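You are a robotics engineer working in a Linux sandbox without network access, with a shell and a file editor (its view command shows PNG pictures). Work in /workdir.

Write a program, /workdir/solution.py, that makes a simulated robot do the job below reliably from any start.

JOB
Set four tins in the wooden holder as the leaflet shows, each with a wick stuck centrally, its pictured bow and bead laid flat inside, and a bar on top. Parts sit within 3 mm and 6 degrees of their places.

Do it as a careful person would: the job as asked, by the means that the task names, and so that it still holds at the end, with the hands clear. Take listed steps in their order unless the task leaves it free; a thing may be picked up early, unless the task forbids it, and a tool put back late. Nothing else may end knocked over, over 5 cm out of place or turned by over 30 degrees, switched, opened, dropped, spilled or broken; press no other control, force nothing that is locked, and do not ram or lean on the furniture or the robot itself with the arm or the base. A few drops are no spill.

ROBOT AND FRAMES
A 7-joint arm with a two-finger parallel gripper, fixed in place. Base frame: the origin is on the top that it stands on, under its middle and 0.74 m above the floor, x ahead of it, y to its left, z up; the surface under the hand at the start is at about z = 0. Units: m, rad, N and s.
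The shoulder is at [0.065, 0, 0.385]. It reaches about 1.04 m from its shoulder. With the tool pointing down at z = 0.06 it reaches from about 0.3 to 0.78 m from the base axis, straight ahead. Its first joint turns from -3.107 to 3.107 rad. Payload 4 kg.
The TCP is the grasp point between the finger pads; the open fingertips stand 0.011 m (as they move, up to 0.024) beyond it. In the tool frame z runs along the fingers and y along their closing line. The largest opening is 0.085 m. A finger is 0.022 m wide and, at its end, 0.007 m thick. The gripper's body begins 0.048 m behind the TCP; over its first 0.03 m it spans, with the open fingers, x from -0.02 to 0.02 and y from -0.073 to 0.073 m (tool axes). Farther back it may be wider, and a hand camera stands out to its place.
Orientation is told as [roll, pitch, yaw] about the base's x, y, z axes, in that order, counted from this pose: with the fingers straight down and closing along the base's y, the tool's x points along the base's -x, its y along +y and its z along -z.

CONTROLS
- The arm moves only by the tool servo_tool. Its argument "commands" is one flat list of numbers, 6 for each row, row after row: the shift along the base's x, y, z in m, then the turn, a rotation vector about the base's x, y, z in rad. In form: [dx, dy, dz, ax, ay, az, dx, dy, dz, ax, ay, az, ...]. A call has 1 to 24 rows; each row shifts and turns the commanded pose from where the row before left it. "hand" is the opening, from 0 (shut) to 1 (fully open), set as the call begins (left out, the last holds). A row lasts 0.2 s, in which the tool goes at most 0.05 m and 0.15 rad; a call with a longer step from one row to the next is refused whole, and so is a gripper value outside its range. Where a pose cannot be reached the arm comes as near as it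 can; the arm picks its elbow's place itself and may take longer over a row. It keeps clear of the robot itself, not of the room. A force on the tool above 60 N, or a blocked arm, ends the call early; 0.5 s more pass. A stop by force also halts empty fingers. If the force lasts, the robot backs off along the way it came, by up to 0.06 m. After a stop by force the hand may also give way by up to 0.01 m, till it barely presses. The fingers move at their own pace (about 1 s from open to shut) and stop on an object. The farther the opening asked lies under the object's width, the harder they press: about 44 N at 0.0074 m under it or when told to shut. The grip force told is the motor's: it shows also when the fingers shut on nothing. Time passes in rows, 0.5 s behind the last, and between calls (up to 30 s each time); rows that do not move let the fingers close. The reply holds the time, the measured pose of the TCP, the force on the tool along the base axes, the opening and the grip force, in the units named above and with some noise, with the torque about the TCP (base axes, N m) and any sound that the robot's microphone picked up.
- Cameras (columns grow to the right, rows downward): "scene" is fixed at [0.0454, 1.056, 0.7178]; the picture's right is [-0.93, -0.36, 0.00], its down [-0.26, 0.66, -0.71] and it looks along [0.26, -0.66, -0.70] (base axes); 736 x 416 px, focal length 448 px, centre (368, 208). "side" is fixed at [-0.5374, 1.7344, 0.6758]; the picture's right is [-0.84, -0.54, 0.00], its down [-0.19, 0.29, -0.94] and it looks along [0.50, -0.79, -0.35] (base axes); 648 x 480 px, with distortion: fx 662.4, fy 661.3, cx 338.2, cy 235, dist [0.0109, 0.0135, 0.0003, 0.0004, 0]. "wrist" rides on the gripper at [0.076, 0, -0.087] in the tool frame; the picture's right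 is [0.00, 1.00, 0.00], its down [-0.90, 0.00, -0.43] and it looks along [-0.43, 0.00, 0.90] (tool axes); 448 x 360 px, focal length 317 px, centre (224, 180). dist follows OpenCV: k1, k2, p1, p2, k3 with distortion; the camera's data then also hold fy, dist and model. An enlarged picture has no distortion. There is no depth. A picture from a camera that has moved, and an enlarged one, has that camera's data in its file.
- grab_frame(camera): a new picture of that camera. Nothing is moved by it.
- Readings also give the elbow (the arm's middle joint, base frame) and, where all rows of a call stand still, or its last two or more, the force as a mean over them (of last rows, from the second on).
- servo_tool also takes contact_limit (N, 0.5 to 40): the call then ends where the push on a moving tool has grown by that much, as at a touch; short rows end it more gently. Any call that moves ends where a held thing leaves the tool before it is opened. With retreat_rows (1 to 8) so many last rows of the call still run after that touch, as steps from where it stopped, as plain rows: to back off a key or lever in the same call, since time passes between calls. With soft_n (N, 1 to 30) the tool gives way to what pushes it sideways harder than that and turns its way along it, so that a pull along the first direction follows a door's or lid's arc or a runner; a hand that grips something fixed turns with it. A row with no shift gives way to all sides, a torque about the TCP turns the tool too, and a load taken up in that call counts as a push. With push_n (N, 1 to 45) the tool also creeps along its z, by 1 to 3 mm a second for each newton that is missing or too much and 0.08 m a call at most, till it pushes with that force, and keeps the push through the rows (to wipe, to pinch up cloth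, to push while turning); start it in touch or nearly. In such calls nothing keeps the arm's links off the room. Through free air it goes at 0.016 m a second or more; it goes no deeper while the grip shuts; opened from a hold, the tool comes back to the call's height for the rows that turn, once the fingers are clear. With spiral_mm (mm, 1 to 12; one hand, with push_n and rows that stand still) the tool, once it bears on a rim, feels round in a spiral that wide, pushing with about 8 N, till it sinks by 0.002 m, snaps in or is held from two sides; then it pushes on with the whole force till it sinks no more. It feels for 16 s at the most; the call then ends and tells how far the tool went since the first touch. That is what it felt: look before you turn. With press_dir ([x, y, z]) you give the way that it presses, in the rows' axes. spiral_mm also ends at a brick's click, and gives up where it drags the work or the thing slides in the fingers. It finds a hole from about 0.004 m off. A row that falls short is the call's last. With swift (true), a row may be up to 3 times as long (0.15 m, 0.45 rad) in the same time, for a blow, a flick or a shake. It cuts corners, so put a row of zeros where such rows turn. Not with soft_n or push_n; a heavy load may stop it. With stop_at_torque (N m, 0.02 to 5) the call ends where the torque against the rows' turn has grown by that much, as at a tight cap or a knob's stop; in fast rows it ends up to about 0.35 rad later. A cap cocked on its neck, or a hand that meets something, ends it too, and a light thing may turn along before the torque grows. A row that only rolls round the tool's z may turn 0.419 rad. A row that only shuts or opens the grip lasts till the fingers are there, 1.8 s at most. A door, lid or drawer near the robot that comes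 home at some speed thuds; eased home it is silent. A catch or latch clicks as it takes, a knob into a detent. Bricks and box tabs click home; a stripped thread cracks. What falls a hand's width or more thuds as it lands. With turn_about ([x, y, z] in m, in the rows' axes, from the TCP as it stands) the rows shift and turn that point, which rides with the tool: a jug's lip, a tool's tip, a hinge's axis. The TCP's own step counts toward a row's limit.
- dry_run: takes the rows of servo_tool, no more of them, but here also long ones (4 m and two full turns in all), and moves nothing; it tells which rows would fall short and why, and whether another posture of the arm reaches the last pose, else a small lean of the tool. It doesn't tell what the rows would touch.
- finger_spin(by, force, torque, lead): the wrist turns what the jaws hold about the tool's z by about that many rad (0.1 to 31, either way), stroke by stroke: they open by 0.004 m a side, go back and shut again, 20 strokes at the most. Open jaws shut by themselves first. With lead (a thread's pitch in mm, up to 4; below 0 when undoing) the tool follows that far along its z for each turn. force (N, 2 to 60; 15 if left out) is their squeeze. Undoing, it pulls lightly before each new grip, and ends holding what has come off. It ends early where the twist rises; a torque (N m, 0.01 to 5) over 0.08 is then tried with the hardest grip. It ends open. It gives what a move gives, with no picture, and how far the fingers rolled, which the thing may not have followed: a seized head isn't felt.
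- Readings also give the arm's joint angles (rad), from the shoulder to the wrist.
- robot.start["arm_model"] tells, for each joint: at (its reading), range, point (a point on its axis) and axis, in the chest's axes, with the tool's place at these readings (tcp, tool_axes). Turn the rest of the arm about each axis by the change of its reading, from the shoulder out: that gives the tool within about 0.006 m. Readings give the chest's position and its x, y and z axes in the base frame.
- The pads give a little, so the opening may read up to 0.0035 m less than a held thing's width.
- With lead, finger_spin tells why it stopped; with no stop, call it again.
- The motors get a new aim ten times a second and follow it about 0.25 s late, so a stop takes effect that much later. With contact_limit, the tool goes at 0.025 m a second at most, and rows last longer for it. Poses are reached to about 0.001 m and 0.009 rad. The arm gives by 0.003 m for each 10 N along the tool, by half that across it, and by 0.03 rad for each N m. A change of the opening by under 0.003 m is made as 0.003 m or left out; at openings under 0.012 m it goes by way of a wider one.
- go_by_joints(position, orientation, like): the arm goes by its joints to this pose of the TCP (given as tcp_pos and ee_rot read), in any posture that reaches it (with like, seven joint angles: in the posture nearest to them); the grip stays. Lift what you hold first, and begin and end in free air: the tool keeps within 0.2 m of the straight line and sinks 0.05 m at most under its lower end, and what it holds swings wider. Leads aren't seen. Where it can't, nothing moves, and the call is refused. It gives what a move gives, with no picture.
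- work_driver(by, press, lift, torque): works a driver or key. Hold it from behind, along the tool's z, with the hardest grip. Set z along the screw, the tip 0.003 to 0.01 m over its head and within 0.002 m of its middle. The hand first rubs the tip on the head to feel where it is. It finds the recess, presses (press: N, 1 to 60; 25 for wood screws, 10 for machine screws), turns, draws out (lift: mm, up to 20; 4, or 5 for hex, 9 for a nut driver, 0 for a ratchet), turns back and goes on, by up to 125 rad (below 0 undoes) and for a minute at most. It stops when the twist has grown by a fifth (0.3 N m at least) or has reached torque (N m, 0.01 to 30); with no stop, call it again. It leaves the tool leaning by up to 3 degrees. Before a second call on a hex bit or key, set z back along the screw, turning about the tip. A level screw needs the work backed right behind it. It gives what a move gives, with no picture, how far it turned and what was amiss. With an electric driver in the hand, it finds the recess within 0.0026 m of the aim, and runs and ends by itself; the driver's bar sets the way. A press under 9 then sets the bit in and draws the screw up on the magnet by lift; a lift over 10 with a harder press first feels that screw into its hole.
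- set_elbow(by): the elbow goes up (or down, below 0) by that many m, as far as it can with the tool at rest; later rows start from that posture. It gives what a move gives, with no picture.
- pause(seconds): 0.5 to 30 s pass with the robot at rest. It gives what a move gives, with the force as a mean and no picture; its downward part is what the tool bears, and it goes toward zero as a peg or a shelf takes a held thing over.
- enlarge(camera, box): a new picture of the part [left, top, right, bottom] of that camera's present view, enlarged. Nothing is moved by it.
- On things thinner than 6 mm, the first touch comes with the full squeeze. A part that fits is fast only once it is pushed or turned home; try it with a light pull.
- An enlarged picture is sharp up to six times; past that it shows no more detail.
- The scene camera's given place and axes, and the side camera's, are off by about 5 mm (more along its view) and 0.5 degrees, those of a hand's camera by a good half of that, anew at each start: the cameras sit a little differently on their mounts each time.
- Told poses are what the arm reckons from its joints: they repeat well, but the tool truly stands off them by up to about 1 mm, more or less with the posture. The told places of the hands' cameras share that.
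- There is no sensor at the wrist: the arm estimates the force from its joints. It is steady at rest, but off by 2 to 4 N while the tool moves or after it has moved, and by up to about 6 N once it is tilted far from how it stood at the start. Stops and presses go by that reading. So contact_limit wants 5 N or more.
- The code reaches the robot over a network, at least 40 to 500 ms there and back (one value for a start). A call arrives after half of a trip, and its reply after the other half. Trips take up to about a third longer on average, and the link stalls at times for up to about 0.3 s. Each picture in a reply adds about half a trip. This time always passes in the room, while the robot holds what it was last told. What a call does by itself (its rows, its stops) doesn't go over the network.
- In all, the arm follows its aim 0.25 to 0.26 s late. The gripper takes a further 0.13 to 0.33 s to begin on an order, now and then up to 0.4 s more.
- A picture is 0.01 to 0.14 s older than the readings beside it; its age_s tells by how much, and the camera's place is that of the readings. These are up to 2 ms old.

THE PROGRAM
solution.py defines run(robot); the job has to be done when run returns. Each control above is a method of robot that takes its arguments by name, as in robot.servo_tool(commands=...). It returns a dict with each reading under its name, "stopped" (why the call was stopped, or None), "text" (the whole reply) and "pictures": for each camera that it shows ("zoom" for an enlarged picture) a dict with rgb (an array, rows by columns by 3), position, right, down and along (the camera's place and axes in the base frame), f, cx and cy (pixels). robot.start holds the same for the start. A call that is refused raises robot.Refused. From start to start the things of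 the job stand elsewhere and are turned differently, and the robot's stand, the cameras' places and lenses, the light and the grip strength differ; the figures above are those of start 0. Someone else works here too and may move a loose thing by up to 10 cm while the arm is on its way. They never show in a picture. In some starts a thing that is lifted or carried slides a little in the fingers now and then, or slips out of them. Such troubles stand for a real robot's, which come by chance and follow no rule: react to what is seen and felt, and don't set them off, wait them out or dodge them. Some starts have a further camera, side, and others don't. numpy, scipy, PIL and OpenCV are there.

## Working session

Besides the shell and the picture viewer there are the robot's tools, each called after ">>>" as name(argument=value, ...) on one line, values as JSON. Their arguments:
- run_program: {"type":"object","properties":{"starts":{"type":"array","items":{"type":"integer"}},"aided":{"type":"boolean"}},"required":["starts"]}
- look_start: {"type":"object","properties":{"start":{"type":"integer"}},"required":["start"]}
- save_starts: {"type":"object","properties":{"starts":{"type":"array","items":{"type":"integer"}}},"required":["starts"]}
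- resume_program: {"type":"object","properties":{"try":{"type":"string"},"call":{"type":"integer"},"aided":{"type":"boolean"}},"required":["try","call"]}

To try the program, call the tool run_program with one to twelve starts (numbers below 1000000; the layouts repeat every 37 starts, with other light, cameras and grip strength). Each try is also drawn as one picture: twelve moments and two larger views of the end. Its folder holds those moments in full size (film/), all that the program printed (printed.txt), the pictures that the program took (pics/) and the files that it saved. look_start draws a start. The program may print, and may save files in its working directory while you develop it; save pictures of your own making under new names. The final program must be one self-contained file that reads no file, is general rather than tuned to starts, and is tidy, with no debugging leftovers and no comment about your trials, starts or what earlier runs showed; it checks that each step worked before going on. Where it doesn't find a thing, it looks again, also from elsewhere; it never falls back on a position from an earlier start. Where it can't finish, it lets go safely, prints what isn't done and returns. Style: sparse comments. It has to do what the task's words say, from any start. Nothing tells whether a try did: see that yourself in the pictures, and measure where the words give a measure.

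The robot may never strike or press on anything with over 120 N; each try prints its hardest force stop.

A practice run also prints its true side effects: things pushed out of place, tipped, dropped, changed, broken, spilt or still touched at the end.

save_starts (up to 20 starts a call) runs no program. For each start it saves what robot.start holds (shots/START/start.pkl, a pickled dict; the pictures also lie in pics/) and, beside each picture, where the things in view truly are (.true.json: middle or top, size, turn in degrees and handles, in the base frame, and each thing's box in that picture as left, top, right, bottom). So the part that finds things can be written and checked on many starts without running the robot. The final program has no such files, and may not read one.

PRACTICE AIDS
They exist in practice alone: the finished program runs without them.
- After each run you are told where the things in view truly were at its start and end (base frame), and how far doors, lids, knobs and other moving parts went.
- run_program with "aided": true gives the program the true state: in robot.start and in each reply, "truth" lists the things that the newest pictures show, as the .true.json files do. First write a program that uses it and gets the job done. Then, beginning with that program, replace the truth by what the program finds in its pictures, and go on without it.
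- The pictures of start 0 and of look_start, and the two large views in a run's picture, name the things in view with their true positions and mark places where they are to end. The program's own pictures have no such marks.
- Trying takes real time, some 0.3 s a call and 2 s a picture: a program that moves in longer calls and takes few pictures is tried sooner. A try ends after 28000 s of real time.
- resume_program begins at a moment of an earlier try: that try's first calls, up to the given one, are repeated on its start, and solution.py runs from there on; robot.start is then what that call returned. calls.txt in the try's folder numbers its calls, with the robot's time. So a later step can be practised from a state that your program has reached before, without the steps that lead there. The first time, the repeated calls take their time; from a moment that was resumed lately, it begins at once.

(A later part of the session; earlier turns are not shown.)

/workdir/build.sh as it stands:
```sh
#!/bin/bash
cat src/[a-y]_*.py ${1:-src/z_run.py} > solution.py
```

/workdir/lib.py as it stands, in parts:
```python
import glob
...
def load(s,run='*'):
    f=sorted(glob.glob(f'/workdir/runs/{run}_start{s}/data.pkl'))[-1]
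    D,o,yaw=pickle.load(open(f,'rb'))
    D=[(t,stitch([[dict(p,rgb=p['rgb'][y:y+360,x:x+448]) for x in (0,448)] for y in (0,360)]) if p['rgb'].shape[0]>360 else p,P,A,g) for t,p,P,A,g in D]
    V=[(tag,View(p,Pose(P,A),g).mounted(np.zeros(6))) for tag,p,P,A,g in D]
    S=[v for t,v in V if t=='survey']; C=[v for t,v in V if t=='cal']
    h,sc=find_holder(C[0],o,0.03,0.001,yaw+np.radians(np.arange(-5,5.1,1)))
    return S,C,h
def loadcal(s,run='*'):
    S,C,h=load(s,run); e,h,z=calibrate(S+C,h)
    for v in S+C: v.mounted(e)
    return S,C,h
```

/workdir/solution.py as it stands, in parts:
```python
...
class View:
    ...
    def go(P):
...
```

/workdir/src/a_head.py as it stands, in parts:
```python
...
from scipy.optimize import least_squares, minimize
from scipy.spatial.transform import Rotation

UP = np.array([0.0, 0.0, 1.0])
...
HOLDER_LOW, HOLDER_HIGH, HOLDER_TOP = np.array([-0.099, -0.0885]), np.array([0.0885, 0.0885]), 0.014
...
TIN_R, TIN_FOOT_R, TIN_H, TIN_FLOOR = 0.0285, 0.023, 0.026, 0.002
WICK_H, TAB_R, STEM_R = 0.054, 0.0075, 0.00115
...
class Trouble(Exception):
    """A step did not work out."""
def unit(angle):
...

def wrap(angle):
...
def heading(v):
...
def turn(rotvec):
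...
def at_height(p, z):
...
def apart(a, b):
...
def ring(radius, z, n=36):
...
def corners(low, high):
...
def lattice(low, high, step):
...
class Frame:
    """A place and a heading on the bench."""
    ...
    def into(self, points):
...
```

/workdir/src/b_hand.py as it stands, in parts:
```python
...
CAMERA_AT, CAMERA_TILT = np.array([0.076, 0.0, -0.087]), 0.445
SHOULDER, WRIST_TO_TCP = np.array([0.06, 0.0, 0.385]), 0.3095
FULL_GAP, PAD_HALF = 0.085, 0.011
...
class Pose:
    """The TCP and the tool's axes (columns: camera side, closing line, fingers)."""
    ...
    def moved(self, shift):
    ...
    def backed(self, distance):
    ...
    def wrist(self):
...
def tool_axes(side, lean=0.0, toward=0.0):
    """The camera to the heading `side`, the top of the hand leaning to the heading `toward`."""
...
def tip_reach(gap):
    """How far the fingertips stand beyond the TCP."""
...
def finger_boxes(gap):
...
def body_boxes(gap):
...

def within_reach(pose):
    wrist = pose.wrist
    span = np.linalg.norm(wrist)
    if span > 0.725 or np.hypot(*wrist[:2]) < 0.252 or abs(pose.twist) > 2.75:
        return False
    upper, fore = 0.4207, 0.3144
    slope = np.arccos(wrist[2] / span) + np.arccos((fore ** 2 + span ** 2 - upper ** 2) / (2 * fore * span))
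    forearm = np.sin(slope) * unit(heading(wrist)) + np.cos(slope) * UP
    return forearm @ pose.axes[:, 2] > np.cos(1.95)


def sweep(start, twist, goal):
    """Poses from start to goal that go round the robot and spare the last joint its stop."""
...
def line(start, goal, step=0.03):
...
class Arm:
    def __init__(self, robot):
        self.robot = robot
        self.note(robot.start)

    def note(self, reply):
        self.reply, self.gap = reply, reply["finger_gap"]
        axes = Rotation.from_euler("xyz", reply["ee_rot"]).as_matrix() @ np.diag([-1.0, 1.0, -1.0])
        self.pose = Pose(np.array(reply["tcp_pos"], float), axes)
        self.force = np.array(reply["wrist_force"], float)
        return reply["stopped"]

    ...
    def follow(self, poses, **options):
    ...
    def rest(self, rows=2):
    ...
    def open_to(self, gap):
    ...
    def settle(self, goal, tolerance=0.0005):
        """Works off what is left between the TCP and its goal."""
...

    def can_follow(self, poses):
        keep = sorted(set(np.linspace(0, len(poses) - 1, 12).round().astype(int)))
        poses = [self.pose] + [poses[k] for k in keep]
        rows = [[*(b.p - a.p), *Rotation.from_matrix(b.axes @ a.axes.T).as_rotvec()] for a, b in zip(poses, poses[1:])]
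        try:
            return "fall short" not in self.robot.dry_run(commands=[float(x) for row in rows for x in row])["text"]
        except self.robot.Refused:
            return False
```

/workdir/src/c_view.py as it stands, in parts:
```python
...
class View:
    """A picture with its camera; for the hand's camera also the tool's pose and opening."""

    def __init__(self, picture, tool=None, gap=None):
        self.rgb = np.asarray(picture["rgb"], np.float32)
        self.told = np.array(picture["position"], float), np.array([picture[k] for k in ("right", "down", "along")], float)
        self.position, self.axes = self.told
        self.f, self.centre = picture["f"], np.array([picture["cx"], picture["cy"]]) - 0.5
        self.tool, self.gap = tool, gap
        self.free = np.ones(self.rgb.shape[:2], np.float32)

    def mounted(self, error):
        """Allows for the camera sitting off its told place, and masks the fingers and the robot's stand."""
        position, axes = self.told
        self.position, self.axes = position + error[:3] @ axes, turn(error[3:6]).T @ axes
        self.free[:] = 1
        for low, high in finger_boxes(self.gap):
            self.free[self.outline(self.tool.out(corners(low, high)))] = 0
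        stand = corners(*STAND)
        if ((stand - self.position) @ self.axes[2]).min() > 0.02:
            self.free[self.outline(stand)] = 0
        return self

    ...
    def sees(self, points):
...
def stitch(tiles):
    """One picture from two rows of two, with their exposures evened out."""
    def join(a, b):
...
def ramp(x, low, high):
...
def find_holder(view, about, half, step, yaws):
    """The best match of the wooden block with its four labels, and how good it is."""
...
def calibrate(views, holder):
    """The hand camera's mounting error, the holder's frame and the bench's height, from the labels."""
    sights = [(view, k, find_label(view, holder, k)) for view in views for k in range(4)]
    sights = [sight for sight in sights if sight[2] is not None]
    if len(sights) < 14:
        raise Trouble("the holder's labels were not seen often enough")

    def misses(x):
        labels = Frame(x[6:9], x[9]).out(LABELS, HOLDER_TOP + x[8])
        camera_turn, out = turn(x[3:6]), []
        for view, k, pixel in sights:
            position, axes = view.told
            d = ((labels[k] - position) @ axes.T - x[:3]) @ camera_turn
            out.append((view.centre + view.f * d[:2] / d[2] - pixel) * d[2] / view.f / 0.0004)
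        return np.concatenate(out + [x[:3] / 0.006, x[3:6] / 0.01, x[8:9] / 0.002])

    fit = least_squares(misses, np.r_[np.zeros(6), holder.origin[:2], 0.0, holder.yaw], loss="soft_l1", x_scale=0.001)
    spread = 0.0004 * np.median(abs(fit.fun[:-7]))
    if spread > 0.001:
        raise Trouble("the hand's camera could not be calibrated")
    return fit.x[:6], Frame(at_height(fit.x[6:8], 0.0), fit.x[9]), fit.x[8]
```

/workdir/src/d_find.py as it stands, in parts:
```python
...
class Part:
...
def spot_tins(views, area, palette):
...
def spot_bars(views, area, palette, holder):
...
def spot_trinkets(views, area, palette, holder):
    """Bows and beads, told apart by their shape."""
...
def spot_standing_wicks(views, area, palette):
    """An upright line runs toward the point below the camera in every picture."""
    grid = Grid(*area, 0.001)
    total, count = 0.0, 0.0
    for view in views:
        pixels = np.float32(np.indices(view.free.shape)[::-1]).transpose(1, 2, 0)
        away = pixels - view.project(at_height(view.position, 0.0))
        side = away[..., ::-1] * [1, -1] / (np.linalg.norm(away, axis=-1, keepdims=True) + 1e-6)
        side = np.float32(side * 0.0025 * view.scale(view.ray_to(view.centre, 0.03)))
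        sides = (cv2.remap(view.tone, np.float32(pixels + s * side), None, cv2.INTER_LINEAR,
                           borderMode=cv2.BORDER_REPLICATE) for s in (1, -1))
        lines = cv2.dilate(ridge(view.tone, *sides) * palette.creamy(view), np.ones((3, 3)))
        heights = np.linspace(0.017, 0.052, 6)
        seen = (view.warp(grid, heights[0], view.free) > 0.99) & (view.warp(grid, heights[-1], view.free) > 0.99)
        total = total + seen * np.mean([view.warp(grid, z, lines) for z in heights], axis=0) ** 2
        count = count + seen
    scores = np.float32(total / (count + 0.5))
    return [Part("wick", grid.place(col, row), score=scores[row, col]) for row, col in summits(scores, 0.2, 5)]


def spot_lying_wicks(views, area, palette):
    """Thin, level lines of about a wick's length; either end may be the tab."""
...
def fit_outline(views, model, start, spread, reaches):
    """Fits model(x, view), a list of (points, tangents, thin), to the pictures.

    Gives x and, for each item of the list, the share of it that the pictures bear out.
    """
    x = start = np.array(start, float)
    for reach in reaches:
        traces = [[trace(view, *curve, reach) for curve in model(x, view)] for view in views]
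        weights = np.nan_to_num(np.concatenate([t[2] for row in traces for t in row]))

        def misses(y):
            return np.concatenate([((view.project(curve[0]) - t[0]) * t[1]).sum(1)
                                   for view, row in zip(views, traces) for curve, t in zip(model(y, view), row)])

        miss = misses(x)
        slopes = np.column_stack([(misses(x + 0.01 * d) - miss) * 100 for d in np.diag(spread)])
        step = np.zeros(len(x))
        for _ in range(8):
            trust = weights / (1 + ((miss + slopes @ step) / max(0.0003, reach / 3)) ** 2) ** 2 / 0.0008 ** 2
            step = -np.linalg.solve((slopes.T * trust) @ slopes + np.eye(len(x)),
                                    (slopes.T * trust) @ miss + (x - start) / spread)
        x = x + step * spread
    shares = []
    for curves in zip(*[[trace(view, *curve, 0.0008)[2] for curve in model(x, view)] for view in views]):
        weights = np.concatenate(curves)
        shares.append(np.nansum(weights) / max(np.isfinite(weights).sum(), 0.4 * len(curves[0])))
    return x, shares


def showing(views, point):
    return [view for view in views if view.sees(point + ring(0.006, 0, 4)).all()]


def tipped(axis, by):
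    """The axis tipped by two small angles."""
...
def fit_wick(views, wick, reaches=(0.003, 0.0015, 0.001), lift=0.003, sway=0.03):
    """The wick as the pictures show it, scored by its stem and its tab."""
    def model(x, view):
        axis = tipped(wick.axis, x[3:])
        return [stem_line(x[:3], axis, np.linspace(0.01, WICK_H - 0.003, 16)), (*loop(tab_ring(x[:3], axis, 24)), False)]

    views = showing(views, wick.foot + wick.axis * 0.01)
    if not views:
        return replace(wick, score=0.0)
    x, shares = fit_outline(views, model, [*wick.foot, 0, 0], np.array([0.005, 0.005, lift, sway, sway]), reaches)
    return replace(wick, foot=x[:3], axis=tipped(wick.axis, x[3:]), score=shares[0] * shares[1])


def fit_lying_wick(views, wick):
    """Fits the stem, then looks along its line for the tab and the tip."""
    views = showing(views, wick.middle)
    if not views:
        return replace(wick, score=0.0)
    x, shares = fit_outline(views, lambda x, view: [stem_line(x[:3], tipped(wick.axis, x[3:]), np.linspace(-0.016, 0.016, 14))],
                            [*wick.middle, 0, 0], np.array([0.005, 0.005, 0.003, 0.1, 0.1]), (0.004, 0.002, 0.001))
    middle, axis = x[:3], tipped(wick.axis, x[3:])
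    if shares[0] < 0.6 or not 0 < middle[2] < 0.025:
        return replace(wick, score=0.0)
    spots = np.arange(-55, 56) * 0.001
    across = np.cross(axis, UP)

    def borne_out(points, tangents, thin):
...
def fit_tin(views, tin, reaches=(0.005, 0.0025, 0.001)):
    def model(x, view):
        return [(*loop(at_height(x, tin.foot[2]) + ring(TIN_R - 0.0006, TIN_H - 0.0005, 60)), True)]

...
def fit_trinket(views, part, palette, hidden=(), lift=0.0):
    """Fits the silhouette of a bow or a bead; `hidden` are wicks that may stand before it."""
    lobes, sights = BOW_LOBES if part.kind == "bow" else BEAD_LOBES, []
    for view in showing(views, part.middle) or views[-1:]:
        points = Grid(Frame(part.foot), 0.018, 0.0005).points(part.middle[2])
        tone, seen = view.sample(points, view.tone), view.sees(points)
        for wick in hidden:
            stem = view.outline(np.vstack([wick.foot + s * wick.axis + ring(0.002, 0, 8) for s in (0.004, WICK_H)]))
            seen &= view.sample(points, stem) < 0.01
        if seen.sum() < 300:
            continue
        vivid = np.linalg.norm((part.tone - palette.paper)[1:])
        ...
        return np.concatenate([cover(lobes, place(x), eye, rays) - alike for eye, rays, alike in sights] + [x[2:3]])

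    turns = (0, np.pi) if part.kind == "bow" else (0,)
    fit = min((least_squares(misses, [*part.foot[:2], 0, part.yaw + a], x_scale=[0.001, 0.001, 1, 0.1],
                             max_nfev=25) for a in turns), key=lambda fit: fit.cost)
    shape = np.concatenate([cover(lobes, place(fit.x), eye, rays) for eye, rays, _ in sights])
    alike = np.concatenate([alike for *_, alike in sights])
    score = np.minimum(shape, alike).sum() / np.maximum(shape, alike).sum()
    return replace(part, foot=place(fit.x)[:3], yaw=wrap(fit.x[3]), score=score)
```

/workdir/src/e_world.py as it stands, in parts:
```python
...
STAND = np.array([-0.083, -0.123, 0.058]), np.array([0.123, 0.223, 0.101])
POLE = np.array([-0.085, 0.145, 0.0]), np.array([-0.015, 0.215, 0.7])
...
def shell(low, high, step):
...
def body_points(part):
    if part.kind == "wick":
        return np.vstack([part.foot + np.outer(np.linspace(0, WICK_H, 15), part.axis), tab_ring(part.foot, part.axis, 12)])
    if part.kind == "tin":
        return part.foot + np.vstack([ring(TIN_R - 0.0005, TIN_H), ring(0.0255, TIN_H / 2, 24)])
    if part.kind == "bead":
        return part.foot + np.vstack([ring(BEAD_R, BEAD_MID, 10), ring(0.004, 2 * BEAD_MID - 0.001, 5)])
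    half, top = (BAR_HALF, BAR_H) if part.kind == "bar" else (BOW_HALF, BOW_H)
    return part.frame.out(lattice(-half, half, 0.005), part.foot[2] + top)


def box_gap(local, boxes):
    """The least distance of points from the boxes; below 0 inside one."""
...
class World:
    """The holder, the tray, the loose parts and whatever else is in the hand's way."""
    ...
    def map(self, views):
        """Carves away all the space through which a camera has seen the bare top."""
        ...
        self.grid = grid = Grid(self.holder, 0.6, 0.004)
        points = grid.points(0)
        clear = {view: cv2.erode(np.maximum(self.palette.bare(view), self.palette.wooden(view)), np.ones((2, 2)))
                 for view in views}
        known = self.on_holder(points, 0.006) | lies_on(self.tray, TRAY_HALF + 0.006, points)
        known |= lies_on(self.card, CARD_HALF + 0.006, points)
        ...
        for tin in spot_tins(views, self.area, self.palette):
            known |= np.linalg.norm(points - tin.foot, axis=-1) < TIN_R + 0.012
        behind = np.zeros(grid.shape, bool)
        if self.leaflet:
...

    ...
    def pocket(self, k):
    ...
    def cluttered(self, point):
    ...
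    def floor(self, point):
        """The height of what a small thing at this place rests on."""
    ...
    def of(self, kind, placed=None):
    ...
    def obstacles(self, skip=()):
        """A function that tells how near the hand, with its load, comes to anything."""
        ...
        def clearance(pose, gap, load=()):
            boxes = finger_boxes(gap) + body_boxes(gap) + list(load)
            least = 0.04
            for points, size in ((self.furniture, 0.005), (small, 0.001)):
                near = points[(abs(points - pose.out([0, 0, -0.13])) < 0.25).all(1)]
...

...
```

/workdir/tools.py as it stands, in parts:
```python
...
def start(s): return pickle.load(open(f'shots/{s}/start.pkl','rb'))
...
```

View /workdir/pics/m.png

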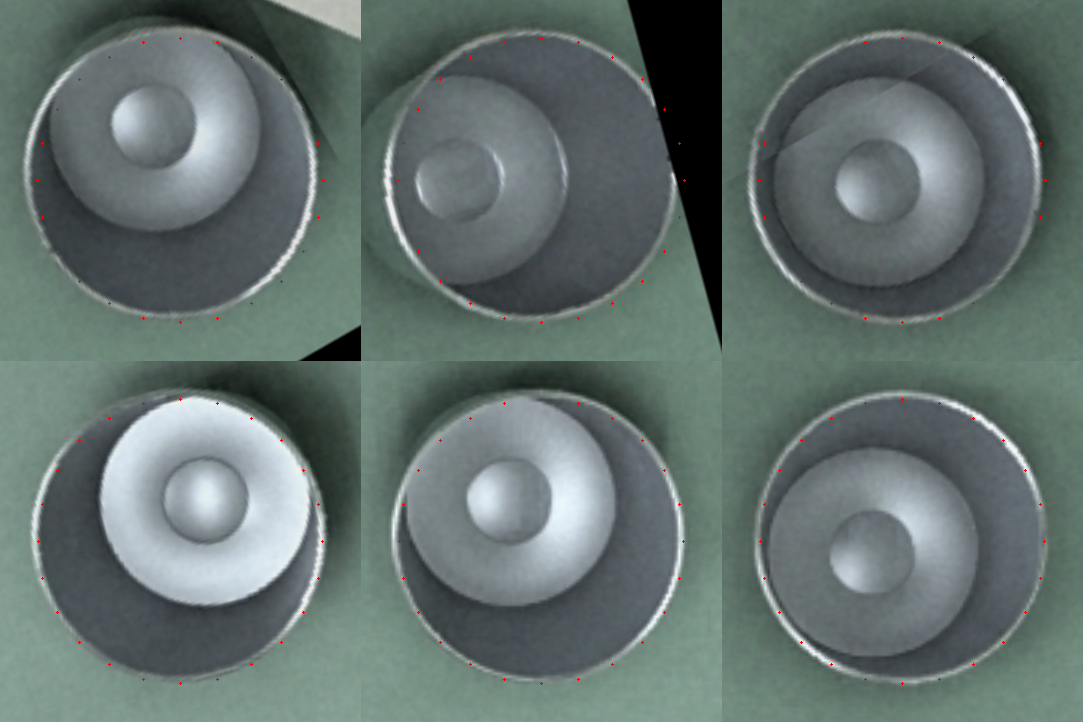

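```bash
cd /workdir; python - <<'E'
s=open('src/d_find.py').read()
s=s.replace("ring(TIN_R - 0.0006, TIN_H - 0.0005, 60)","ring(TIN_R, TIN_H - 0.0003, 60)")
s=s.replace('''    x = start = np.array(start, float)
    for reach in reaches:''','''    x = start = np.array(start, float)
    if not views:
        return x, [0.0, 0.0]
    for reach in reaches:''')
s=s.replace('''    views = showing(views, wick.foot + wick.axis * 0.01)
    if not views:
        return replace(wick, score=0.0)
    x, shares = fit_outline(views, model, [*wick.foot, 0, 0], np.array([0.005, 0.005, lift, sway, sway]), reaches)
    return replace(wick, foot=x[:3], axis=tipped(wick.axis, x[3:]), score=shares[0] * shares[1])
''','''    x, shares = fit_outline(views, model, [*wick.foot, 0, 0], np.array([0.005, 0.005, lift, sway, sway]), reaches)
    axis = tipped(wick.axis, x[3:])
    return replace(wick, foot=x[:3], axis=axis, yaw=heading(axis) if wick.lying else wick.yaw, score=shares[0] * shares[1])
''')
s=s.replace('''    views = showing(views, wick.middle)
    if not views:
        return replace(wick, score=0.0)
    x, shares''','''    x, shares''')
s=s.replace('''def showing(views, point):
    return [view for view in views if view.sees(point + ring(0.006, 0, 4)).all()]
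''','''def showing(views, point):
    """The views that show a place, the steepest first."""
    views = [view for view in views if view.sees(point + ring(0.006, 0, 4)).all()]
    return sorted(views, key=lambda view: apart(view.position, point))
''')
s=s.replace("for view in showing(views, part.middle) or views[-1:]:","for view in views:")
s=s.replace("    return replace(part, foot=place(fit.x)[:3], yaw=wrap(fit.x[3]), score=score)","    return replace(part, foot=place(fit.x)[:3], yaw=wrap(fit.x[3]) if part.kind == \"bow\" else part.yaw, score=score)")
open('src/d_find.py','w').write(s)

s=open('src/c_view.py').read()
s=s.replace('''for the hand's camera also the tool's pose and opening."""

    def __init__(self, picture, tool=None, gap=None):''','''for the hand's camera also the opening of the fingers."""

    def __init__(self, picture, gap=None):''').replace("self.tool, self.gap = tool, gap","self.gap = gap")
s=s.replace('''        position, axes = self.told
        self.position, self.axes = position + error[:3] @ axes, turn(error[3:6]).T @ axes
''','''        position, axes = self.told[0] - error[6] * UP, self.told[1]
        self.position, self.axes = position + error[:3] @ axes, turn(error[3:6]).T @ axes
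        tool = Pose(position - axes.T @ CAMERA_AXES @ CAMERA_AT, axes.T @ CAMERA_AXES)
''').replace("self.tool.out(corners","tool.out(corners")
s=s.replace('''"""The hand camera's mounting error, the holder's frame and the bench's height, from the labels."""''','''"""From the labels: the hand camera's mounting error with the bench's height, and the holder's frame."""''')
s=s.replace("    return fit.x[:6], Frame(at_height(fit.x[6:8], 0.0), fit.x[9]), fit.x[8]","    return np.append(fit.x[:6], fit.x[8]), Frame(at_height(fit.x[6:8], 0.0), fit.x[9])")
open('src/c_view.py','w').write(s)

s=open('src/b_hand.py').read()
s=s.replace("SHOULDER, WRIST_TO_TCP =","CAMERA_AXES = np.array([[0, 1, 0], [-np.cos(CAMERA_TILT), 0, -np.sin(CAMERA_TILT)],\n                        [-np.sin(CAMERA_TILT), 0, np.cos(CAMERA_TILT)]])\nSHOULDER, WRIST_TO_TCP =")
s=s.replace("        self.robot = robot\n        self.note","        self.robot, self.level = robot, 0.0\n        self.note")
s=s.replace('Pose(np.array(reply["tcp_pos"], float), axes)','Pose(np.array(reply["tcp_pos"]) - self.level * UP, axes)')
s=s.replace('''def within_reach(pose):''','''def lowest(pose, boxes):
    return min(pose.out(corners(low, high))[:, 2].min() for low, high in boxes)


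def camera_pose(target, distance, side, slant):
    """The pose from which the camera looks at a target; with slant 0 it looks straight down."""
    axes = tool_axes(side, CAMERA_TILT + slant, side + np.pi)
    return Pose(target - axes @ (distance * CAMERA_AXES[2] + CAMERA_AT), axes)


def within_reach(pose):''')
s=s.replace('''    def can_follow(''','''    def raise_elbow(self):
        aside = (np.array(self.reply["elbow"]) - SHOULDER) @ unit(heading(self.pose.wrist) + np.pi / 2)
        if abs(aside) > 0.1:
            try:
                self.note(self.robot.set_elbow(by=0.1))
            except self.robot.Refused:
                pass

    def can_follow(''')
open('src/b_hand.py','w').write(s)

s=open('src/e_world.py').read()
s=s.replace("np.vstack([ring(TIN_R - 0.0005, TIN_H), ring(0.0255, TIN_H / 2, 24)])","np.vstack([ring(TIN_R, TIN_H, 48), ring(0.026, TIN_H / 2), ring(TIN_FOOT_R, 0)])")
s=s.replace("            least = 0.04\n            for points, size","            least = lowest(pose, body_boxes(gap))\n            for points, size")
s=s.replace('''            known |= np.linalg.norm(points - tin.foot, axis=-1) < TIN_R + 0.012
''','''            if fit_tin(showing(views, tin.middle), tin).score > 0.4:
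                known |= np.linalg.norm(points - tin.foot, axis=-1) < TIN_R + 0.012
''')
open('src/e_world.py','w').write(s)

s=open('lib.py').read()
s=s.replace("View(p,Pose(P,A),g).mounted(np.zeros(6))","View(p,g).mounted(np.zeros(7))").replace("e,h,z=calibrate","e,h=calibrate")
open('lib.py','w').write(s)
E
cat > src/f_grips.py <<'E'
# ---------------------------------------------------------------- ways to take a part

KNOT_X, BEAD_LEAN = 0.0013, np.radians(15)


@dataclass
class Grip:
    pose: Pose
    wide: float  # the opening on the way in and out
    width: float  # the opening on the part
    squeeze: float  # the opening asked
    cost: float
    direct: bool = False  # whether the part can go to its place in this grip
    rights: bool = False  # whether it serves to stand a lying wick up

    @property
    def hover(self):
        return self.pose.backed(0.065)


def pad_on(point, axes, gap, across=0.0, back=0.0):
    """The pose that brings a spot between the pads, `back` from their tips, to a point."""
    return Pose(point - axes @ np.array([across, 0, tip_reach(gap) - back]), axes)


def pitched(side, degrees):
    """Tool axes leaning about the closing line; above 0 the hand leans away from its camera."""
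    return tool_axes(side, np.radians(degrees), side + np.pi)


def low_corner(degrees):
    return -PAD_HALF * np.clip(degrees / 25, -1, 1)


def tips_at(pose, gaps, z):
    return pose.moved((z - min(lowest(pose, finger_boxes(gap)) for gap in gaps)) * UP)


def carried(pose, part, foot, yaw):
    """The pose that keeps the hand's hold on a part when that is at another place."""
    spin = turn((yaw - part.yaw) * UP)
    return Pose(foot + spin @ (pose.p - part.foot), spin @ pose.axes)


def all_round(count=24):
    return np.arange(count) * 2 * np.pi / count


def tin_grips(tin, world):
    for side, lean in itertools.product(all_round(), (0, 10, -10, 20, -20, 30, -30, 38, 45)):
        pose = pad_on(tin.foot + (TIN_H - 0.0005) * UP, pitched(side, lean), 0.057, back=0.0115)
        for wide in (0.072, 0.066):
            yield Grip(pose, wide, 0.0572, 0.054, abs(lean) / 30 + (wide < 0.07) * 0.5, direct=abs(lean) <= 30)


def wick_grips(wick, world):
    if not wick.lying:
        for side, lean in itertools.product(all_round(), (0, 10, -10, 20, -20, 30, -30)):
            pose = pad_on(wick.foot + 0.042 * wick.axis, pitched(side, lean), 0.0023, back=0.01)
            yield Grip(pose, 0.018, 0.0023, 0.0, abs(lean) / 30, direct=lean == 0 and wick.axis[2] > np.cos(0.06))
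        return
    for flip in (0, 1):
        side, sign = wick.yaw + flip * np.pi, 2 * flip - 1
        if wick.foot[2] < TAB_R + 0.0015 and world.floor(wick.foot + WICK_H * wick.axis) == 0 and wick.axis[2] < -0.08:
            for lean in (44, 40):
                pose = pad_on(wick.foot + 0.034 * wick.axis, pitched(side, sign * lean), 0.0023, low_corner(sign * lean))
                yield Grip(tips_at(pose, [0.0023], 0.0), 0.016, 0.0023, 0.0, (44 - lean) / 10 - 1, rights=True)
        for spot, lean, wide in itertools.product((0.02, 0.025, 0.03, 0.036, 0.044), (0, 15, -15, 30, -30), (0.014, 0.009)):
            point = wick.foot + spot * wick.axis
            pose = pad_on(point, pitched(side, lean), 0.0023, low_corner(lean))
            yield Grip(tips_at(pose, [0.0023], max(world.floor(point), point[2] - 0.003)), wide, 0.0023, 0.0,
                       1.5 + abs(lean) / 30 + abs(spot - 0.025) * 30 + (wide < 0.01) * 0.4)


def bow_grips(bow, world):
    """The pads take the tips of the loops with their very edge, so that they fit into the tin."""
    for flip, lean in itertools.product((0, 1), (0, 8, -8, 16, -16, 24, -24)):
        side = bow.yaw + flip * np.pi
        edge = (1 - 2 * flip) if lean == 0 else -np.sign(lean)
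        outward = edge * (1 - 2 * flip)
        corner = bow.frame.out([KNOT_X + outward * (0.0007 if lean == 0 else 0.003), 0], bow.foot[2] + 0.002)
        yield Grip(pad_on(corner, pitched(side, lean), 0.0229, edge * PAD_HALF), 0.032, 0.0229, 0.019,
                   abs(lean) / 30, direct=lean == 0)


def bead_grips(bead, world):
    """The leaning hand takes the bead with a corner of each pad, below its middle."""
    for side, lean in itertools.product(all_round(), (15, -15, 25, -25)):
        corner = bead.foot + 0.004 * UP - np.sign(lean) * 0.002 * unit(side)
        yield Grip(pad_on(corner, pitched(side, lean), 0.0148, -np.sign(lean) * PAD_HALF), 0.022, 0.0148, 0.011,
                   abs(lean) / 30 + 0.1 * (lean < 0), direct=abs(lean) == 15)


def bar_grips(bar, world):
    for flip, lean, roll in itertools.product((0, np.pi), (0, 10, -10, 20, -20, 30, -30, 38, 44), (0, 12, -12)):
        for side, shifts, wide, width in ((bar.yaw + flip, (0, 0.015, -0.015, 0.028, -0.028), 0.026, 0.014),
                                          (bar.yaw + flip + np.pi / 2, (0, 0.005, -0.005), FULL_GAP, 0.076)):
            if roll and width > 0.02:
                continue
            axes = pitched(side, lean) @ turn([np.radians(roll), 0, 0])
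            for shift in shifts:
                across = low_corner(lean) * (1 if width < 0.02 else 0.7)
                pose = pad_on(bar.foot + 0.004 * UP + shift * unit(side), axes, width, across)
                plain = not (lean or roll)
                yield Grip(tips_at(pose, (wide, width), bar.foot[2] + (0.004 if plain else 0.0015)), wide, width,
                           width - 0.003, abs(lean) / 30 + abs(roll) / 8 + abs(shift) * 20 + 0.5 * (width > 0.02),
                           direct=abs(lean) <= 10 and not roll and not shift and width < 0.02)


GRIPS = {"tin": tin_grips, "wick": wick_grips, "bow": bow_grips, "bead": bead_grips, "bar": bar_grips}


def strain(pose):
    return 0.5 * (pose.twist / 2.75) ** 4 + 0.3 * ramp(np.hypot(*pose.wrist[:2]), 0.28, 0.25)


def risk(room):
    return 1.5 * ramp(room, 0.007, 0.0) + (4 - 1000 * room if room < 0 else 0)


E
cat > src/g_job.py <<'E'
# ---------------------------------------------------------------- the job

BOW_OUT, BEAD_OUT, BAR_SEAT = 0.0093, -0.0125, TIN_H - 0.002
GOOD_FIT = {"tin": 0.55, "wick": 0.45, "bow": 0.6, "bead": 0.6, "bar": 0.6}


class Slid(Trouble):
    """The part is still held, but no longer as it was taken."""


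class Job:
    def __init__(self, robot):
        self.robot, self.arm = robot, Arm(robot)
        self.mount = np.zeros(7)
        self.world = None
        self.done = {kind: [None] * 4 for kind in ("tin", "wick", "bow", "bead", "bar")}
        self.held = self.grip = None
        self.ghosts, self.surveys = [], 0

    # ---- looking

    def picture(self):
        return View(self.robot.grab_frame(camera="wrist")["pictures"]["wrist"], self.arm.gap).mounted(self.mount)

    def enlarged(self, box):
        return self.robot.enlarge(camera="wrist", box=[int(round(x)) for x in box])["pictures"]["zoom"]

    def sharp_picture(self):
        h, w = self.robot.start["pictures"]["wrist"]["rgb"].shape[:2]
        tiles = [[self.enlarged([x, y, x + w / 2, y + h / 2]) for x in (0, w / 2)] for y in (0, h / 2)]
        return View(stitch(tiles), self.arm.gap).mounted(self.mount)

    def close_up(self, point, half):
        lens = self.robot.start["pictures"]["wrist"]
        size = np.array(lens["rgb"].shape[1::-1], float)
        d = CAMERA_AXES @ (self.arm.pose.into(point) - CAMERA_AT) - self.mount[:3]
        reach = size / 2 * np.clip(2 * lens["f"] * half / d[2] / size[1], 1 / 6, 1)
        middle = np.clip([lens["cx"], lens["cy"]] + lens["f"] * d[:2] / d[2], reach, size - reach)
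        return View(self.enlarged([*(middle - reach), *(middle + reach)]), self.arm.gap).mounted(self.mount)

    def refit(self, part, views, **options):
        if part.kind == "wick":
            return fit_wick(views, part, **options)
        if part.kind in ("bow", "bead"):
            return fit_trinket(views, part, self.world.palette, self.world.of("wick"), **options)
        return (fit_tin if part.kind == "tin" else fit_bar)(views, part, **options)

    def look_at(self, part, **options):
        """The part as the hand's camera shows it from where the hand is."""
        half = {"tin": 0.038, "wick": 0.034, "bar": 0.046}.get(part.kind, 0.02)
        if part.kind == "wick":
            options.setdefault("lift", 0.0003)
        return self.refit(part, [self.close_up(part.middle, half)], **options)

    def look_round(self, point, half, count=2):
        """Close-ups of a place from several sides."""
        clearance, views, sides = self.world.obstacles(), [], []
        for _ in range(count):
            options = []
            for side, slant in itertools.product(all_round(), np.radians([-20, -10, 10, 20])):
                pose = camera_pose(point, 0.21, side, slant)
                way = np.sin(slant) * unit(side)
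                if within_reach(pose) and all(np.linalg.norm(way - other) > 0.3 for other in sides):
                    options.append((strain(pose) + 0.2 * abs(pose.twist - self.arm.twist) - abs(slant), pose, way))
            for _, pose, way in sorted(options, key=lambda option: option[0]):
                if clearance(pose, self.arm.gap) > 0.015:
                    self.travel(pose)
                    views.append(self.close_up(point, half))
                    sides.append(way)
                    break
        return views

    def overview(self, holder):
        """Pictures of the bench round the holder from well above everything; each call takes others."""
        arm, views = self.arm, []
        arm.open_to(FULL_GAP)
        self.check(arm.shift(max(0.0, 0.31 - arm.pose.p[2]) * UP, 0.04))
        stand = np.vstack([shell(*STAND, 0.02), shell(*POLE, 0.02)])
        frame = Frame(holder.origin, holder.yaw + 0.3 * np.sin(2.0 * self.surveys))
        for row, y in enumerate((-0.32, -0.16, 0.0, 0.16, 0.31)):
            for x in (0.19, 0.0, -0.19)[::1 - 2 * (row % 2)]:
                options = []
                for side, slant in itertools.product(all_round(), np.radians([0, 10, -10, 20, -20, 30, -30])):
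                    pose = camera_pose(frame.out([x, y]), 0.41 / np.cos(slant), side, slant)
                    pose = pose.moved(max(0.0, 0.285 - lowest(pose, body_boxes(arm.gap) + finger_boxes(arm.gap))) * UP)
                    over_bench = min(apart(pose.wrist + SHOULDER, p) for p in np.linspace(SHOULDER, holder.origin, 5)) < 0.3
                    if within_reach(pose) and over_bench and apart(pose.p, holder.origin) < 0.42:
                        habit = 0.15 * abs(pose.twist - 0.8 * np.sin(2.5 * self.surveys)) + 0.1 * abs(pose.twist - arm.twist)
                        options.append((4 * abs(slant) + habit, pose))
                for _, pose in sorted(options, key=lambda option: option[0]):
                    path = sweep(arm.pose, arm.twist, pose)
                    if all(box_gap(p.into(stand), body_boxes(arm.gap)) > 0.03 for p in path[len(path) // 3:]):
                        self.check(arm.follow(path))
                        arm.raise_elbow()
                        arm.rest(1)
                        views.append(self.sharp_picture())
                        break
        self.surveys += 1
        return views

    def find_the_holder(self):
        arm, picture = self.arm, self.robot.start["pictures"]["scene"]
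        for swing in (0.4, -0.8, 0.0):
            holder, score = find_holder(View(picture), SHOULDER, 0.8, 0.004, np.radians(np.arange(0, 360, 4)))
            if score > 0.72:
                return holder
            self.check(arm.shift(max(0.0, 0.33 - arm.pose.p[2]) * UP, 0.04))
            aside = carried(arm.pose, Part("", SHOULDER), SHOULDER, swing)
            self.check(arm.follow(line(arm.pose, aside)))
            picture = self.robot.grab_frame(camera="scene")["pictures"]["scene"]
        raise Trouble("the holder was not found")

    def get_bearings(self):
        """Finds the holder, calibrates the hand's camera on its labels and maps the bench."""
        holder = self.find_the_holder()
        views = self.overview(holder)
        matches = [find_holder(view, holder.origin, 0.04, 0.0015, holder.yaw + np.radians(quarter + np.arange(-6, 6.1, 1.5)))
                   for view in showing(views, holder.origin)[:3] for quarter in (0, 90, 180, 270)]
        holder = max(matches, key=lambda match: match[1])[0]
        self.apply(*calibrate(views, holder), views)
        self.world = World(views, self.holder)
        near, clearance = [], self.world.obstacles()
        for twist, slant, distance, aside in ((0, 0, 0.27, 0), (1.3, -0.35, 0.3, 0.03), (2.4, -0.05, 0.25, 0),
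                                              (1.2, 0.1, 0.36, -0.09), (0, -0.45, 0.3, 0), (-1.2, 0.1, 0.33, 0.09),
                                              (-2.4, -0.27, 0.28, 0), (-1.4, 0, 0.24, 0)):
            side = heading(holder.origin - SHOULDER) + twist
            pose = camera_pose(Frame(holder.origin, side).out([-0.02, aside], HOLDER_TOP), distance, side, slant)
            if within_reach(pose) and clearance(pose, FULL_GAP) > 0.02:
                self.travel(pose)
                near.append(self.picture())
        self.apply(*calibrate(views + near, self.holder), views)
        self.world.holder = self.holder
        self.world.map(views)
        self.take_stock(views)

    def apply(self, mount, holder, views):
        self.mount, self.holder, self.arm.level = mount, holder, mount[6]
        self.arm.note(self.arm.reply)
        for view in views:
            view.mounted(mount)

    def look_again(self):
        views = self.overview(self.world.holder)
        self.world.map(views)
        self.take_stock(views)

    def take_stock(self, views):
        """Lists anew all the parts that are not in their places."""
        world = self.world
        world.parts = [part for part in world.parts if part.placed]
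        area, palette = world.area, world.palette

        def fitted(spots):
            spots = [replace(p, foot=at_height(p.foot, world.floor(p.foot))) for p in spots if not world.cluttered(p.foot)]
            return [self.refit(p, showing(views, p.foot + 0.01 * UP)[:4]) for p in spots[:150]]

        def keep(found, most=4):
            for part in sorted(found, key=lambda part: -part.score):
                others = world.of(part.kind)
                known = any(apart(part.middle, other.middle) < 0.009 for other in others + self.ghosts)
                if part.score > GOOD_FIT[part.kind] and len(others) < most and not known:
                    world.parts.append(part)

        keep(fitted(spot_tins(views, area, palette)))
        keep(fitted(spot_bars(views, area, palette, world.holder)))
        if len(world.of("wick")) < 4:
            keep([wick for wick in fitted(spot_standing_wicks(views, area, palette)) if wick.score > 0.55])
        if len(world.of("wick")) < 4:
            keep([fit_lying_wick(showing(views, wick.middle)[:4], wick)
                  for wick in spot_lying_wicks(views, area, palette) if not world.cluttered(wick.middle)])
        keep(fitted(spot_trinkets(views, area, palette, world.holder)), most=12)

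    # ---- moving

    def check(self, stopped):
        if stopped:
            raise Trouble(f"the arm was stopped: {stopped}")

    def load(self):
        if self.held is None:
            return []
        local = self.grip.pose.into(np.vstack([body_points(self.held), self.held.foot]))
        return [(local.min(0), local.max(0))]

    def travel(self, goal):
        """Goes to a pose in free air, no higher than the things on the way demand."""
        arm, load, clearance = self.arm, self.load(), self.world.obstacles([self.held])
        for height in np.arange(min(arm.pose.p[2], goal.p[2]), 0.34, 0.012):
            up, over = (pose.moved(max(0.0, height - pose.p[2]) * UP) for pose in (arm.pose, goal))
            path = sweep(up, arm.twist, over)
            if all(clearance(pose, arm.gap, load) > 0.007 and lowest(pose, finger_boxes(arm.gap) + load) > 0.008
                   for pose in path):
                break
        self.check(arm.follow(line(arm.pose, up) + [up] + path + [over] + line(over, goal)))
        arm.raise_elbow()
        if np.linalg.norm(arm.pose.p - goal.p) > 0.002 or np.linalg.norm(arm.pose.axes - goal.axes) > 0.02:
            if np.linalg.norm(arm.pose.p - goal.p) < 0.06:
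                self.check(arm.follow(line(arm.pose, goal)))
        if np.linalg.norm(arm.pose.p - goal.p) > 0.005 or np.linalg.norm(arm.pose.axes - goal.axes) > 0.07:
            raise Trouble("the arm did not reach its pose")

    def approach(self, goal, way, last=0.008):
        """Goes along `way` to `last` before a pose and lines up with it there."""
        before = goal.moved(-last * way)
        self.check(self.arm.follow(line(self.arm.pose, before, 0.015)))
        self.check(self.arm.settle(before))

    def feel(self, by):
        """Goes on gently; tells whether that ended at a touch."""
        stopped = self.arm.shift(by, 0.003, contact_limit=5)
        if stopped and self.held and not self.holding():
            raise Trouble(f"the {self.held.kind} slipped out")
        return bool(stopped)

    def holding(self):
        return abs(self.arm.gap - self.grip.width) < (0.0012 if self.grip.width < 0.01 else 0.0022)

    # ---- taking

    def places(self, part, k):
        """Where the part may end in pocket k, as (foot, yaw)."""
        yaw = self.world.holder.yaw
        if part.kind == "tin":
            return [(self.world.pocket(k), a) for a in all_round()]
        tin = self.done["tin"][k]
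        if part.kind == "wick":
            return [(tin.foot + TIN_FLOOR * UP, a) for a in all_round()]
        if part.kind == "bar":
            return [(at_height(self.done["wick"][k].foot, tin.foot[2] + BAR_SEAT), yaw + a) for a in (0, np.pi)
                    for yaw in [yaw + np.pi / 2]]
        middle = (self.world.pocket(k) + self.done["wick"][k].foot) / 2
        return [(Frame(middle, yaw).out([BOW_OUT if part.kind == "bow" else BEAD_OUT, 0], tin.foot[2] + TIN_FLOOR), yaw)]

    def best_pose(self, part, grip, places, skip=()):
        """The easiest of the poses that bring the part to one of the places, with its cost and place."""
        clearance, best = self.world.obstacles([part, *skip]), (np.inf, None, None)
        if part.kind == "bead":
            part = replace(part, yaw=heading(grip.pose.axes[:, 2]))
        poses = [(carried(grip.pose, part, *place), place) for place in places]
        for pose, place in sorted(poses, key=lambda option: strain(option[0])):
            if strain(pose) < best[0] and within_reach(pose) and within_reach(pose.moved(0.06 * UP)):
                cost = strain(pose) + risk(min(clearance(pose.moved(rise * UP), grip.wide) for rise in (0, 0.025)))
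                best = min(best, (cost, pose, place), key=lambda option: option[0])
        return best

    def contents(self, k):
        return [parts[k] for parts in self.done.values() if parts[k]]

    def plan(self, parts, k):
        """The part and grip that promise the safest way to pocket k; with k None, to anywhere."""
        options = [(grip.cost + strain(grip.pose) + (0 if grip.direct else 2), part, grip)
                   for part in parts for grip in GRIPS[part.kind](part, self.world)
                   if within_reach(grip.pose) and within_reach(grip.hover)]
        clearances, rated = {part: self.world.obstacles([part]) for part in parts}, []
        for cost, part, grip in sorted(options, key=lambda option: option[0]):
            if len(rated) >= 4 and cost > sorted(option[0] for option in rated)[3]:
                break
            lifted = 0.004 * (part.lying and not grip.rights)
            cost += risk(min(clearances[part](grip.pose.backed(back), grip.wide) for back in (lifted, 0.02, 0.04, 0.065)))
            if grip.direct and k is not None:
                placing = self.best_pose(part, grip, self.places(part, k), self.contents(k))[0]
                grip.direct = placing < 4
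                cost += placing if grip.direct else 2
            rated.append((cost, part, grip))
        for cost, part, grip in sorted(rated, key=lambda option: option[0])[:12]:
            if cost < 14 and self.arm.can_follow(sweep(self.arm.pose, self.arm.twist, grip.hover)[::2] + [grip.hover, grip.pose]):
                return part, grip
        raise Trouble(f"there is no way to take a {parts[0].kind}")

    def update(self, part, seen):
        if seen.score < GOOD_FIT[part.kind]:
            raise Trouble(f"a {part.kind} is not where it was")
        part.foot, part.yaw, part.axis, part.score = seen.foot, seen.yaw, seen.axis, seen.score

    def study(self, wick):
        """Makes sure of a lying wick from near by."""
        seen = fit_lying_wick(self.look_round(wick.middle, 0.06), wick)
        if seen.score < GOOD_FIT["wick"]:
            self.ghosts.append(wick)
        self.update(wick, seen)

    def take(self, parts, k):
        arm = self.arm
        part, grip = self.plan(parts, k)
        if part.lying:
            self.study(part)
            part, grip = self.plan([part], k)
        for _ in range(3):
            arm.open_to(grip.wide)
            self.travel(grip.hover)
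            planned = replace(part)
            self.update(part, self.look_at(part))
            grip.pose = carried(grip.pose, planned, at_height(part.foot, planned.foot[2]), part.yaw)
            if apart(part.foot, planned.foot) < 0.003 and abs(wrap(part.yaw - planned.yaw)) < 0.12:
                break
            part, grip = self.plan([part], k)
        else:
            raise Trouble(f"a {part.kind} does not hold still")
        way = grip.pose.axes[:, 2]
        self.approach(grip.pose, way, {"tin": 0.02, "wick": 0.012 if part.lying else 0.026}.get(part.kind, 0.014))
        touched = self.feel(grip.pose.p - arm.pose.p)
        if part.lying and grip.pose.into(part.middle)[2] > 0 and not touched and lowest(grip.pose, finger_boxes(0.0023)) < self.world.floor(part.middle) + 0.001:
            touched = self.feel(-0.002 * UP)
        if touched and arm.pose.p[2] - grip.pose.p[2] > 0.003:
            arm.shift(-0.05 * way)
            raise Trouble(f"something is in the way of a {part.kind}")
        self.check(arm.shift(0.0005 * UP) if touched else arm.settle(grip.pose))
        arm.open_to(grip.squeeze)
        arm.rest(2)
        self.held, self.grip = part, grip
        if not self.holding():
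            self.let_go()
            raise Trouble(f"the grip on a {part.kind} failed")
        grip.pose = arm.pose
        self.check(arm.shift(0.012 * UP, 0.006))
        self.check(arm.shift(-0.03 * way, 0.015))
        if not self.holding():
            raise Trouble(f"the {part.kind} slipped out")

    def in_hand(self):
        """Where the held part would be if it had stayed as it was taken."""
        part, spin = self.held, self.arm.pose.axes @ self.grip.pose.axes.T
        return replace(part, foot=self.arm.pose.out(self.grip.pose.into(part.foot)), axis=spin @ part.axis,
                       yaw=heading(spin @ unit(part.yaw)))

    def line_up(self, foot, yaw, slack):
        """Looks at the held part; gives the pose that brings it to its place."""
        expected = self.in_hand()
        seen = self.look_at(expected)
        if not self.holding():
            raise Trouble(f"the {seen.kind} slipped out")
        if seen.score < 0.8 * GOOD_FIT[seen.kind] or apart(seen.foot, expected.foot) > slack:
            raise Slid(f"the {seen.kind} has slid in the fingers")
        return carried(self.arm.pose, replace(seen, foot=at_height(seen.foot, expected.foot[2])), foot,
                       seen.yaw if yaw is None else yaw)

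    def let_go(self, gap=None, then=None, way=None):
        arm, wide = self.arm, self.grip.wide
        self.held = None
        arm.open_to(gap or wide)
        arm.rest(1)
        if then:
            arm.open_to(then)
        self.check(arm.shift(-0.065 * arm.pose.axes[:, 2] if way is None else way, 0.012))
        arm.rest(1)

    # ---- putting down

    def free_spots(self, part):
        """Bare places on the bench with room all round, the handiest first."""
        world = self.world
        spots = world.holder.out(lattice((-0.3, -0.3), (0.3, 0.3), 0.02))
        taken = np.vstack([world.fixtures, world.furniture] + [body_points(p) for p in world.parts if p is not part])
        room = cKDTree(taken[:, :2]).query(spots[:, :2])[0] - (0.03 if part.kind in ("tin", "bar") or part.lying else 0.01)
        out = np.linalg.norm((spots - SHOULDER)[:, :2], axis=1)
        costs = (4 * ramp(room, 0.07 if part.lying else 0.045, 0.01) + 10 * np.maximum(abs(out - 0.47) - 0.1, 0)
                 + 2 * np.linalg.norm(spots - part.foot, axis=1) + np.linalg.norm(spots - world.holder.origin, axis=1))
        return [spots[k] for k in np.argsort(costs) if room[k] > 0.012 and not world.cluttered(spots[k])
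                and world.floor(spots[k]) == 0]

    def park(self):
        """Sets the held part down on the bench, where it can be taken in a better grip."""
        arm, part, grip = self.arm, self.held, self.grip
        goal, height = part, 0.0
        if grip.rights:
            spin = Rotation.align_vectors([UP], [part.axis])[0].as_matrix()
            grip = replace(grip, pose=Pose(part.foot + spin @ (grip.pose.p - part.foot), spin @ grip.pose.axes))
            goal = replace(part, axis=UP.copy())
        elif part.lying:
            height = max(TAB_R, part.foot[2] - lowest(grip.pose, finger_boxes(grip.width)))
        best = (np.inf, None, None)
        for rank, spot in enumerate(self.free_spots(part)[:40:3]):
            places = [(at_height(spot - goal.lying * WICK_H / 2 * unit(a), height + 0.0007), a) for a in all_round(12)]
            if goal.lying or part.kind in ("bow", "bar"):
                places = [place for place in places if self.handy(replace(goal, foot=place[0], yaw=place[1]))]
            cost, pose, place = self.best_pose(goal, grip, places, [part])
            best = min(best, (cost + 0.05 * rank, pose, place), key=lambda option: option[0])
            if best[0] < 0.3 + 0.05 * rank:
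                break
        if best[0] > 4:
            raise Trouble(f"there is no room to set a {part.kind} down")
        _, pose, (foot, yaw) = best
        self.travel(pose.moved(0.025 * UP))
        self.approach(pose, -UP, 0.01)
        self.feel(pose.p - arm.pose.p)
        if goal.lying:
            part.foot, part.yaw, part.axis = at_height(foot, TAB_R), yaw, np.cos(0.12) * unit(yaw) - np.sin(0.12) * UP
        else:
            part.foot, part.yaw, part.axis = at_height(foot, 0.0), yaw, UP.copy()
        self.let_go()

    def handy(self, part):
        """Whether a part that lay so could be taken in the grip that it needs next."""
        if part.lying:
            part = replace(part, foot=at_height(part.foot, TAB_R), axis=np.cos(0.12) * unit(part.yaw) - np.sin(0.12) * UP)
        clearance = self.world.obstacles([self.held])
        return any((grip.direct or grip.rights) and within_reach(grip.pose) and within_reach(grip.hover)
                   and strain(grip.pose) < 0.3 and min(clearance(p, grip.wide) for p in (grip.pose, grip.hover)) > 0.005
                   for grip in GRIPS[part.kind](part, self.world))

    def carry_over(self, k, rise):
        """Brings the held part above its place in pocket k; gives that place."""
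        _, pose, place = self.best_pose(self.held, self.grip, self.places(self.held, k), self.contents(k))
        if pose is None:
            raise Slid(f"the {self.held.kind} cannot reach its place in this grip")
        self.travel(pose.moved(rise * UP))
        return place

    def confirm(self, part, k, foot, yaw, slack):
        """Looks at a part that was let go; counts it as done if it lies in its place."""
        part.foot, part.axis = foot, UP.copy()
        part.yaw = part.yaw if yaw is None else yaw
        self.update(part, self.look_at(part))
        if apart(part.foot, foot) > slack or (yaw is not None and abs(wrap(part.yaw - yaw)) > np.radians(5)):
            raise Trouble(f"the {part.kind} is not in its place")
        part.placed, self.done[part.kind][k] = True, part

    def put_tin(self, k):
        arm, tin = self.arm, self.held
        foot, _ = self.carry_over(k, 0.02)
        goal = self.line_up(foot, None, 0.003)
        self.approach(goal, -UP, 0.011)
        self.feel(goal.p - 0.002 * UP - arm.pose.p)
        if arm.pose.p[2] > goal.p[2] + 0.003:
            self.check(arm.shift(0.02 * UP))
            raise Slid("the tin does not go into its pocket")
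        self.let_go(0.067)
        self.confirm(tin, k, foot, None, 0.002)

    def put_wick(self, k):
        arm, wick, tin = self.arm, self.held, self.done["tin"][k]
        foot, _ = self.carry_over(k, 0.035)
        self.update(tin, self.look_at(tin))
        foot = at_height(tin.foot, foot[2])
        self.approach(self.line_up(foot, None, 0.002), -UP, 0.003)
        goal = self.line_up(foot, None, 0.002)
        self.approach(goal, -UP, 0.003)
        if not self.feel(-0.007 * UP) or abs(arm.pose.p[2] - goal.p[2]) > 0.004:
            self.check(arm.shift(0.035 * UP))
            raise Slid("the wick does not meet the tin's floor where it should")
        touch = arm.pose
        for force in (13, 17, 21):
            self.press(force)
            self.check(arm.shift(touch.p + 0.005 * UP - arm.pose.p, 0.003))
            arm.rest(1)
            lifted = self.look_at(replace(tin, foot=tin.foot + 0.004 * UP))
            left = self.look_at(tin)
            self.feel(touch.p - arm.pose.p)
            if apart(lifted.foot, tin.foot) < apart(left.foot, tin.foot):
                break
        else:
            self.check(arm.shift(0.035 * UP))
            raise Slid("the wick does not stick")
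        self.let_go(0.016)
        wick.placed, self.done["wick"][k] = True, wick
        self.update(tin, self.look_at(tin))
        self.confirm(wick, k, at_height(tin.foot, foot[2]), None, 0.003)

    def press(self, force):
        arm = self.arm
        self.check(arm.shift(0.0015 * UP))
        arm.rest(2)
        free = arm.force[2]
        for _ in range(12):
            self.check(arm.shift(-0.0015 * UP))
            if abs(arm.force[2] - free) > force:
                break
        arm.rest(6)

    def put_bow(self, k):
        """The fingers straddle the wick and drop the bow from as low as they fit into the tin."""
        arm, bow = self.arm, self.held
        foot, yaw = self.carry_over(k, 0.064)
        goal = self.line_up(foot + 0.0095 * UP, yaw, 0.0015)
        self.approach(goal, -UP, 0.056)
        self.approach(goal, -UP, 0.018)
        self.feel(goal.p - arm.pose.p)
        self.let_go(0.0245, then=0.016, way=0.07 * UP)
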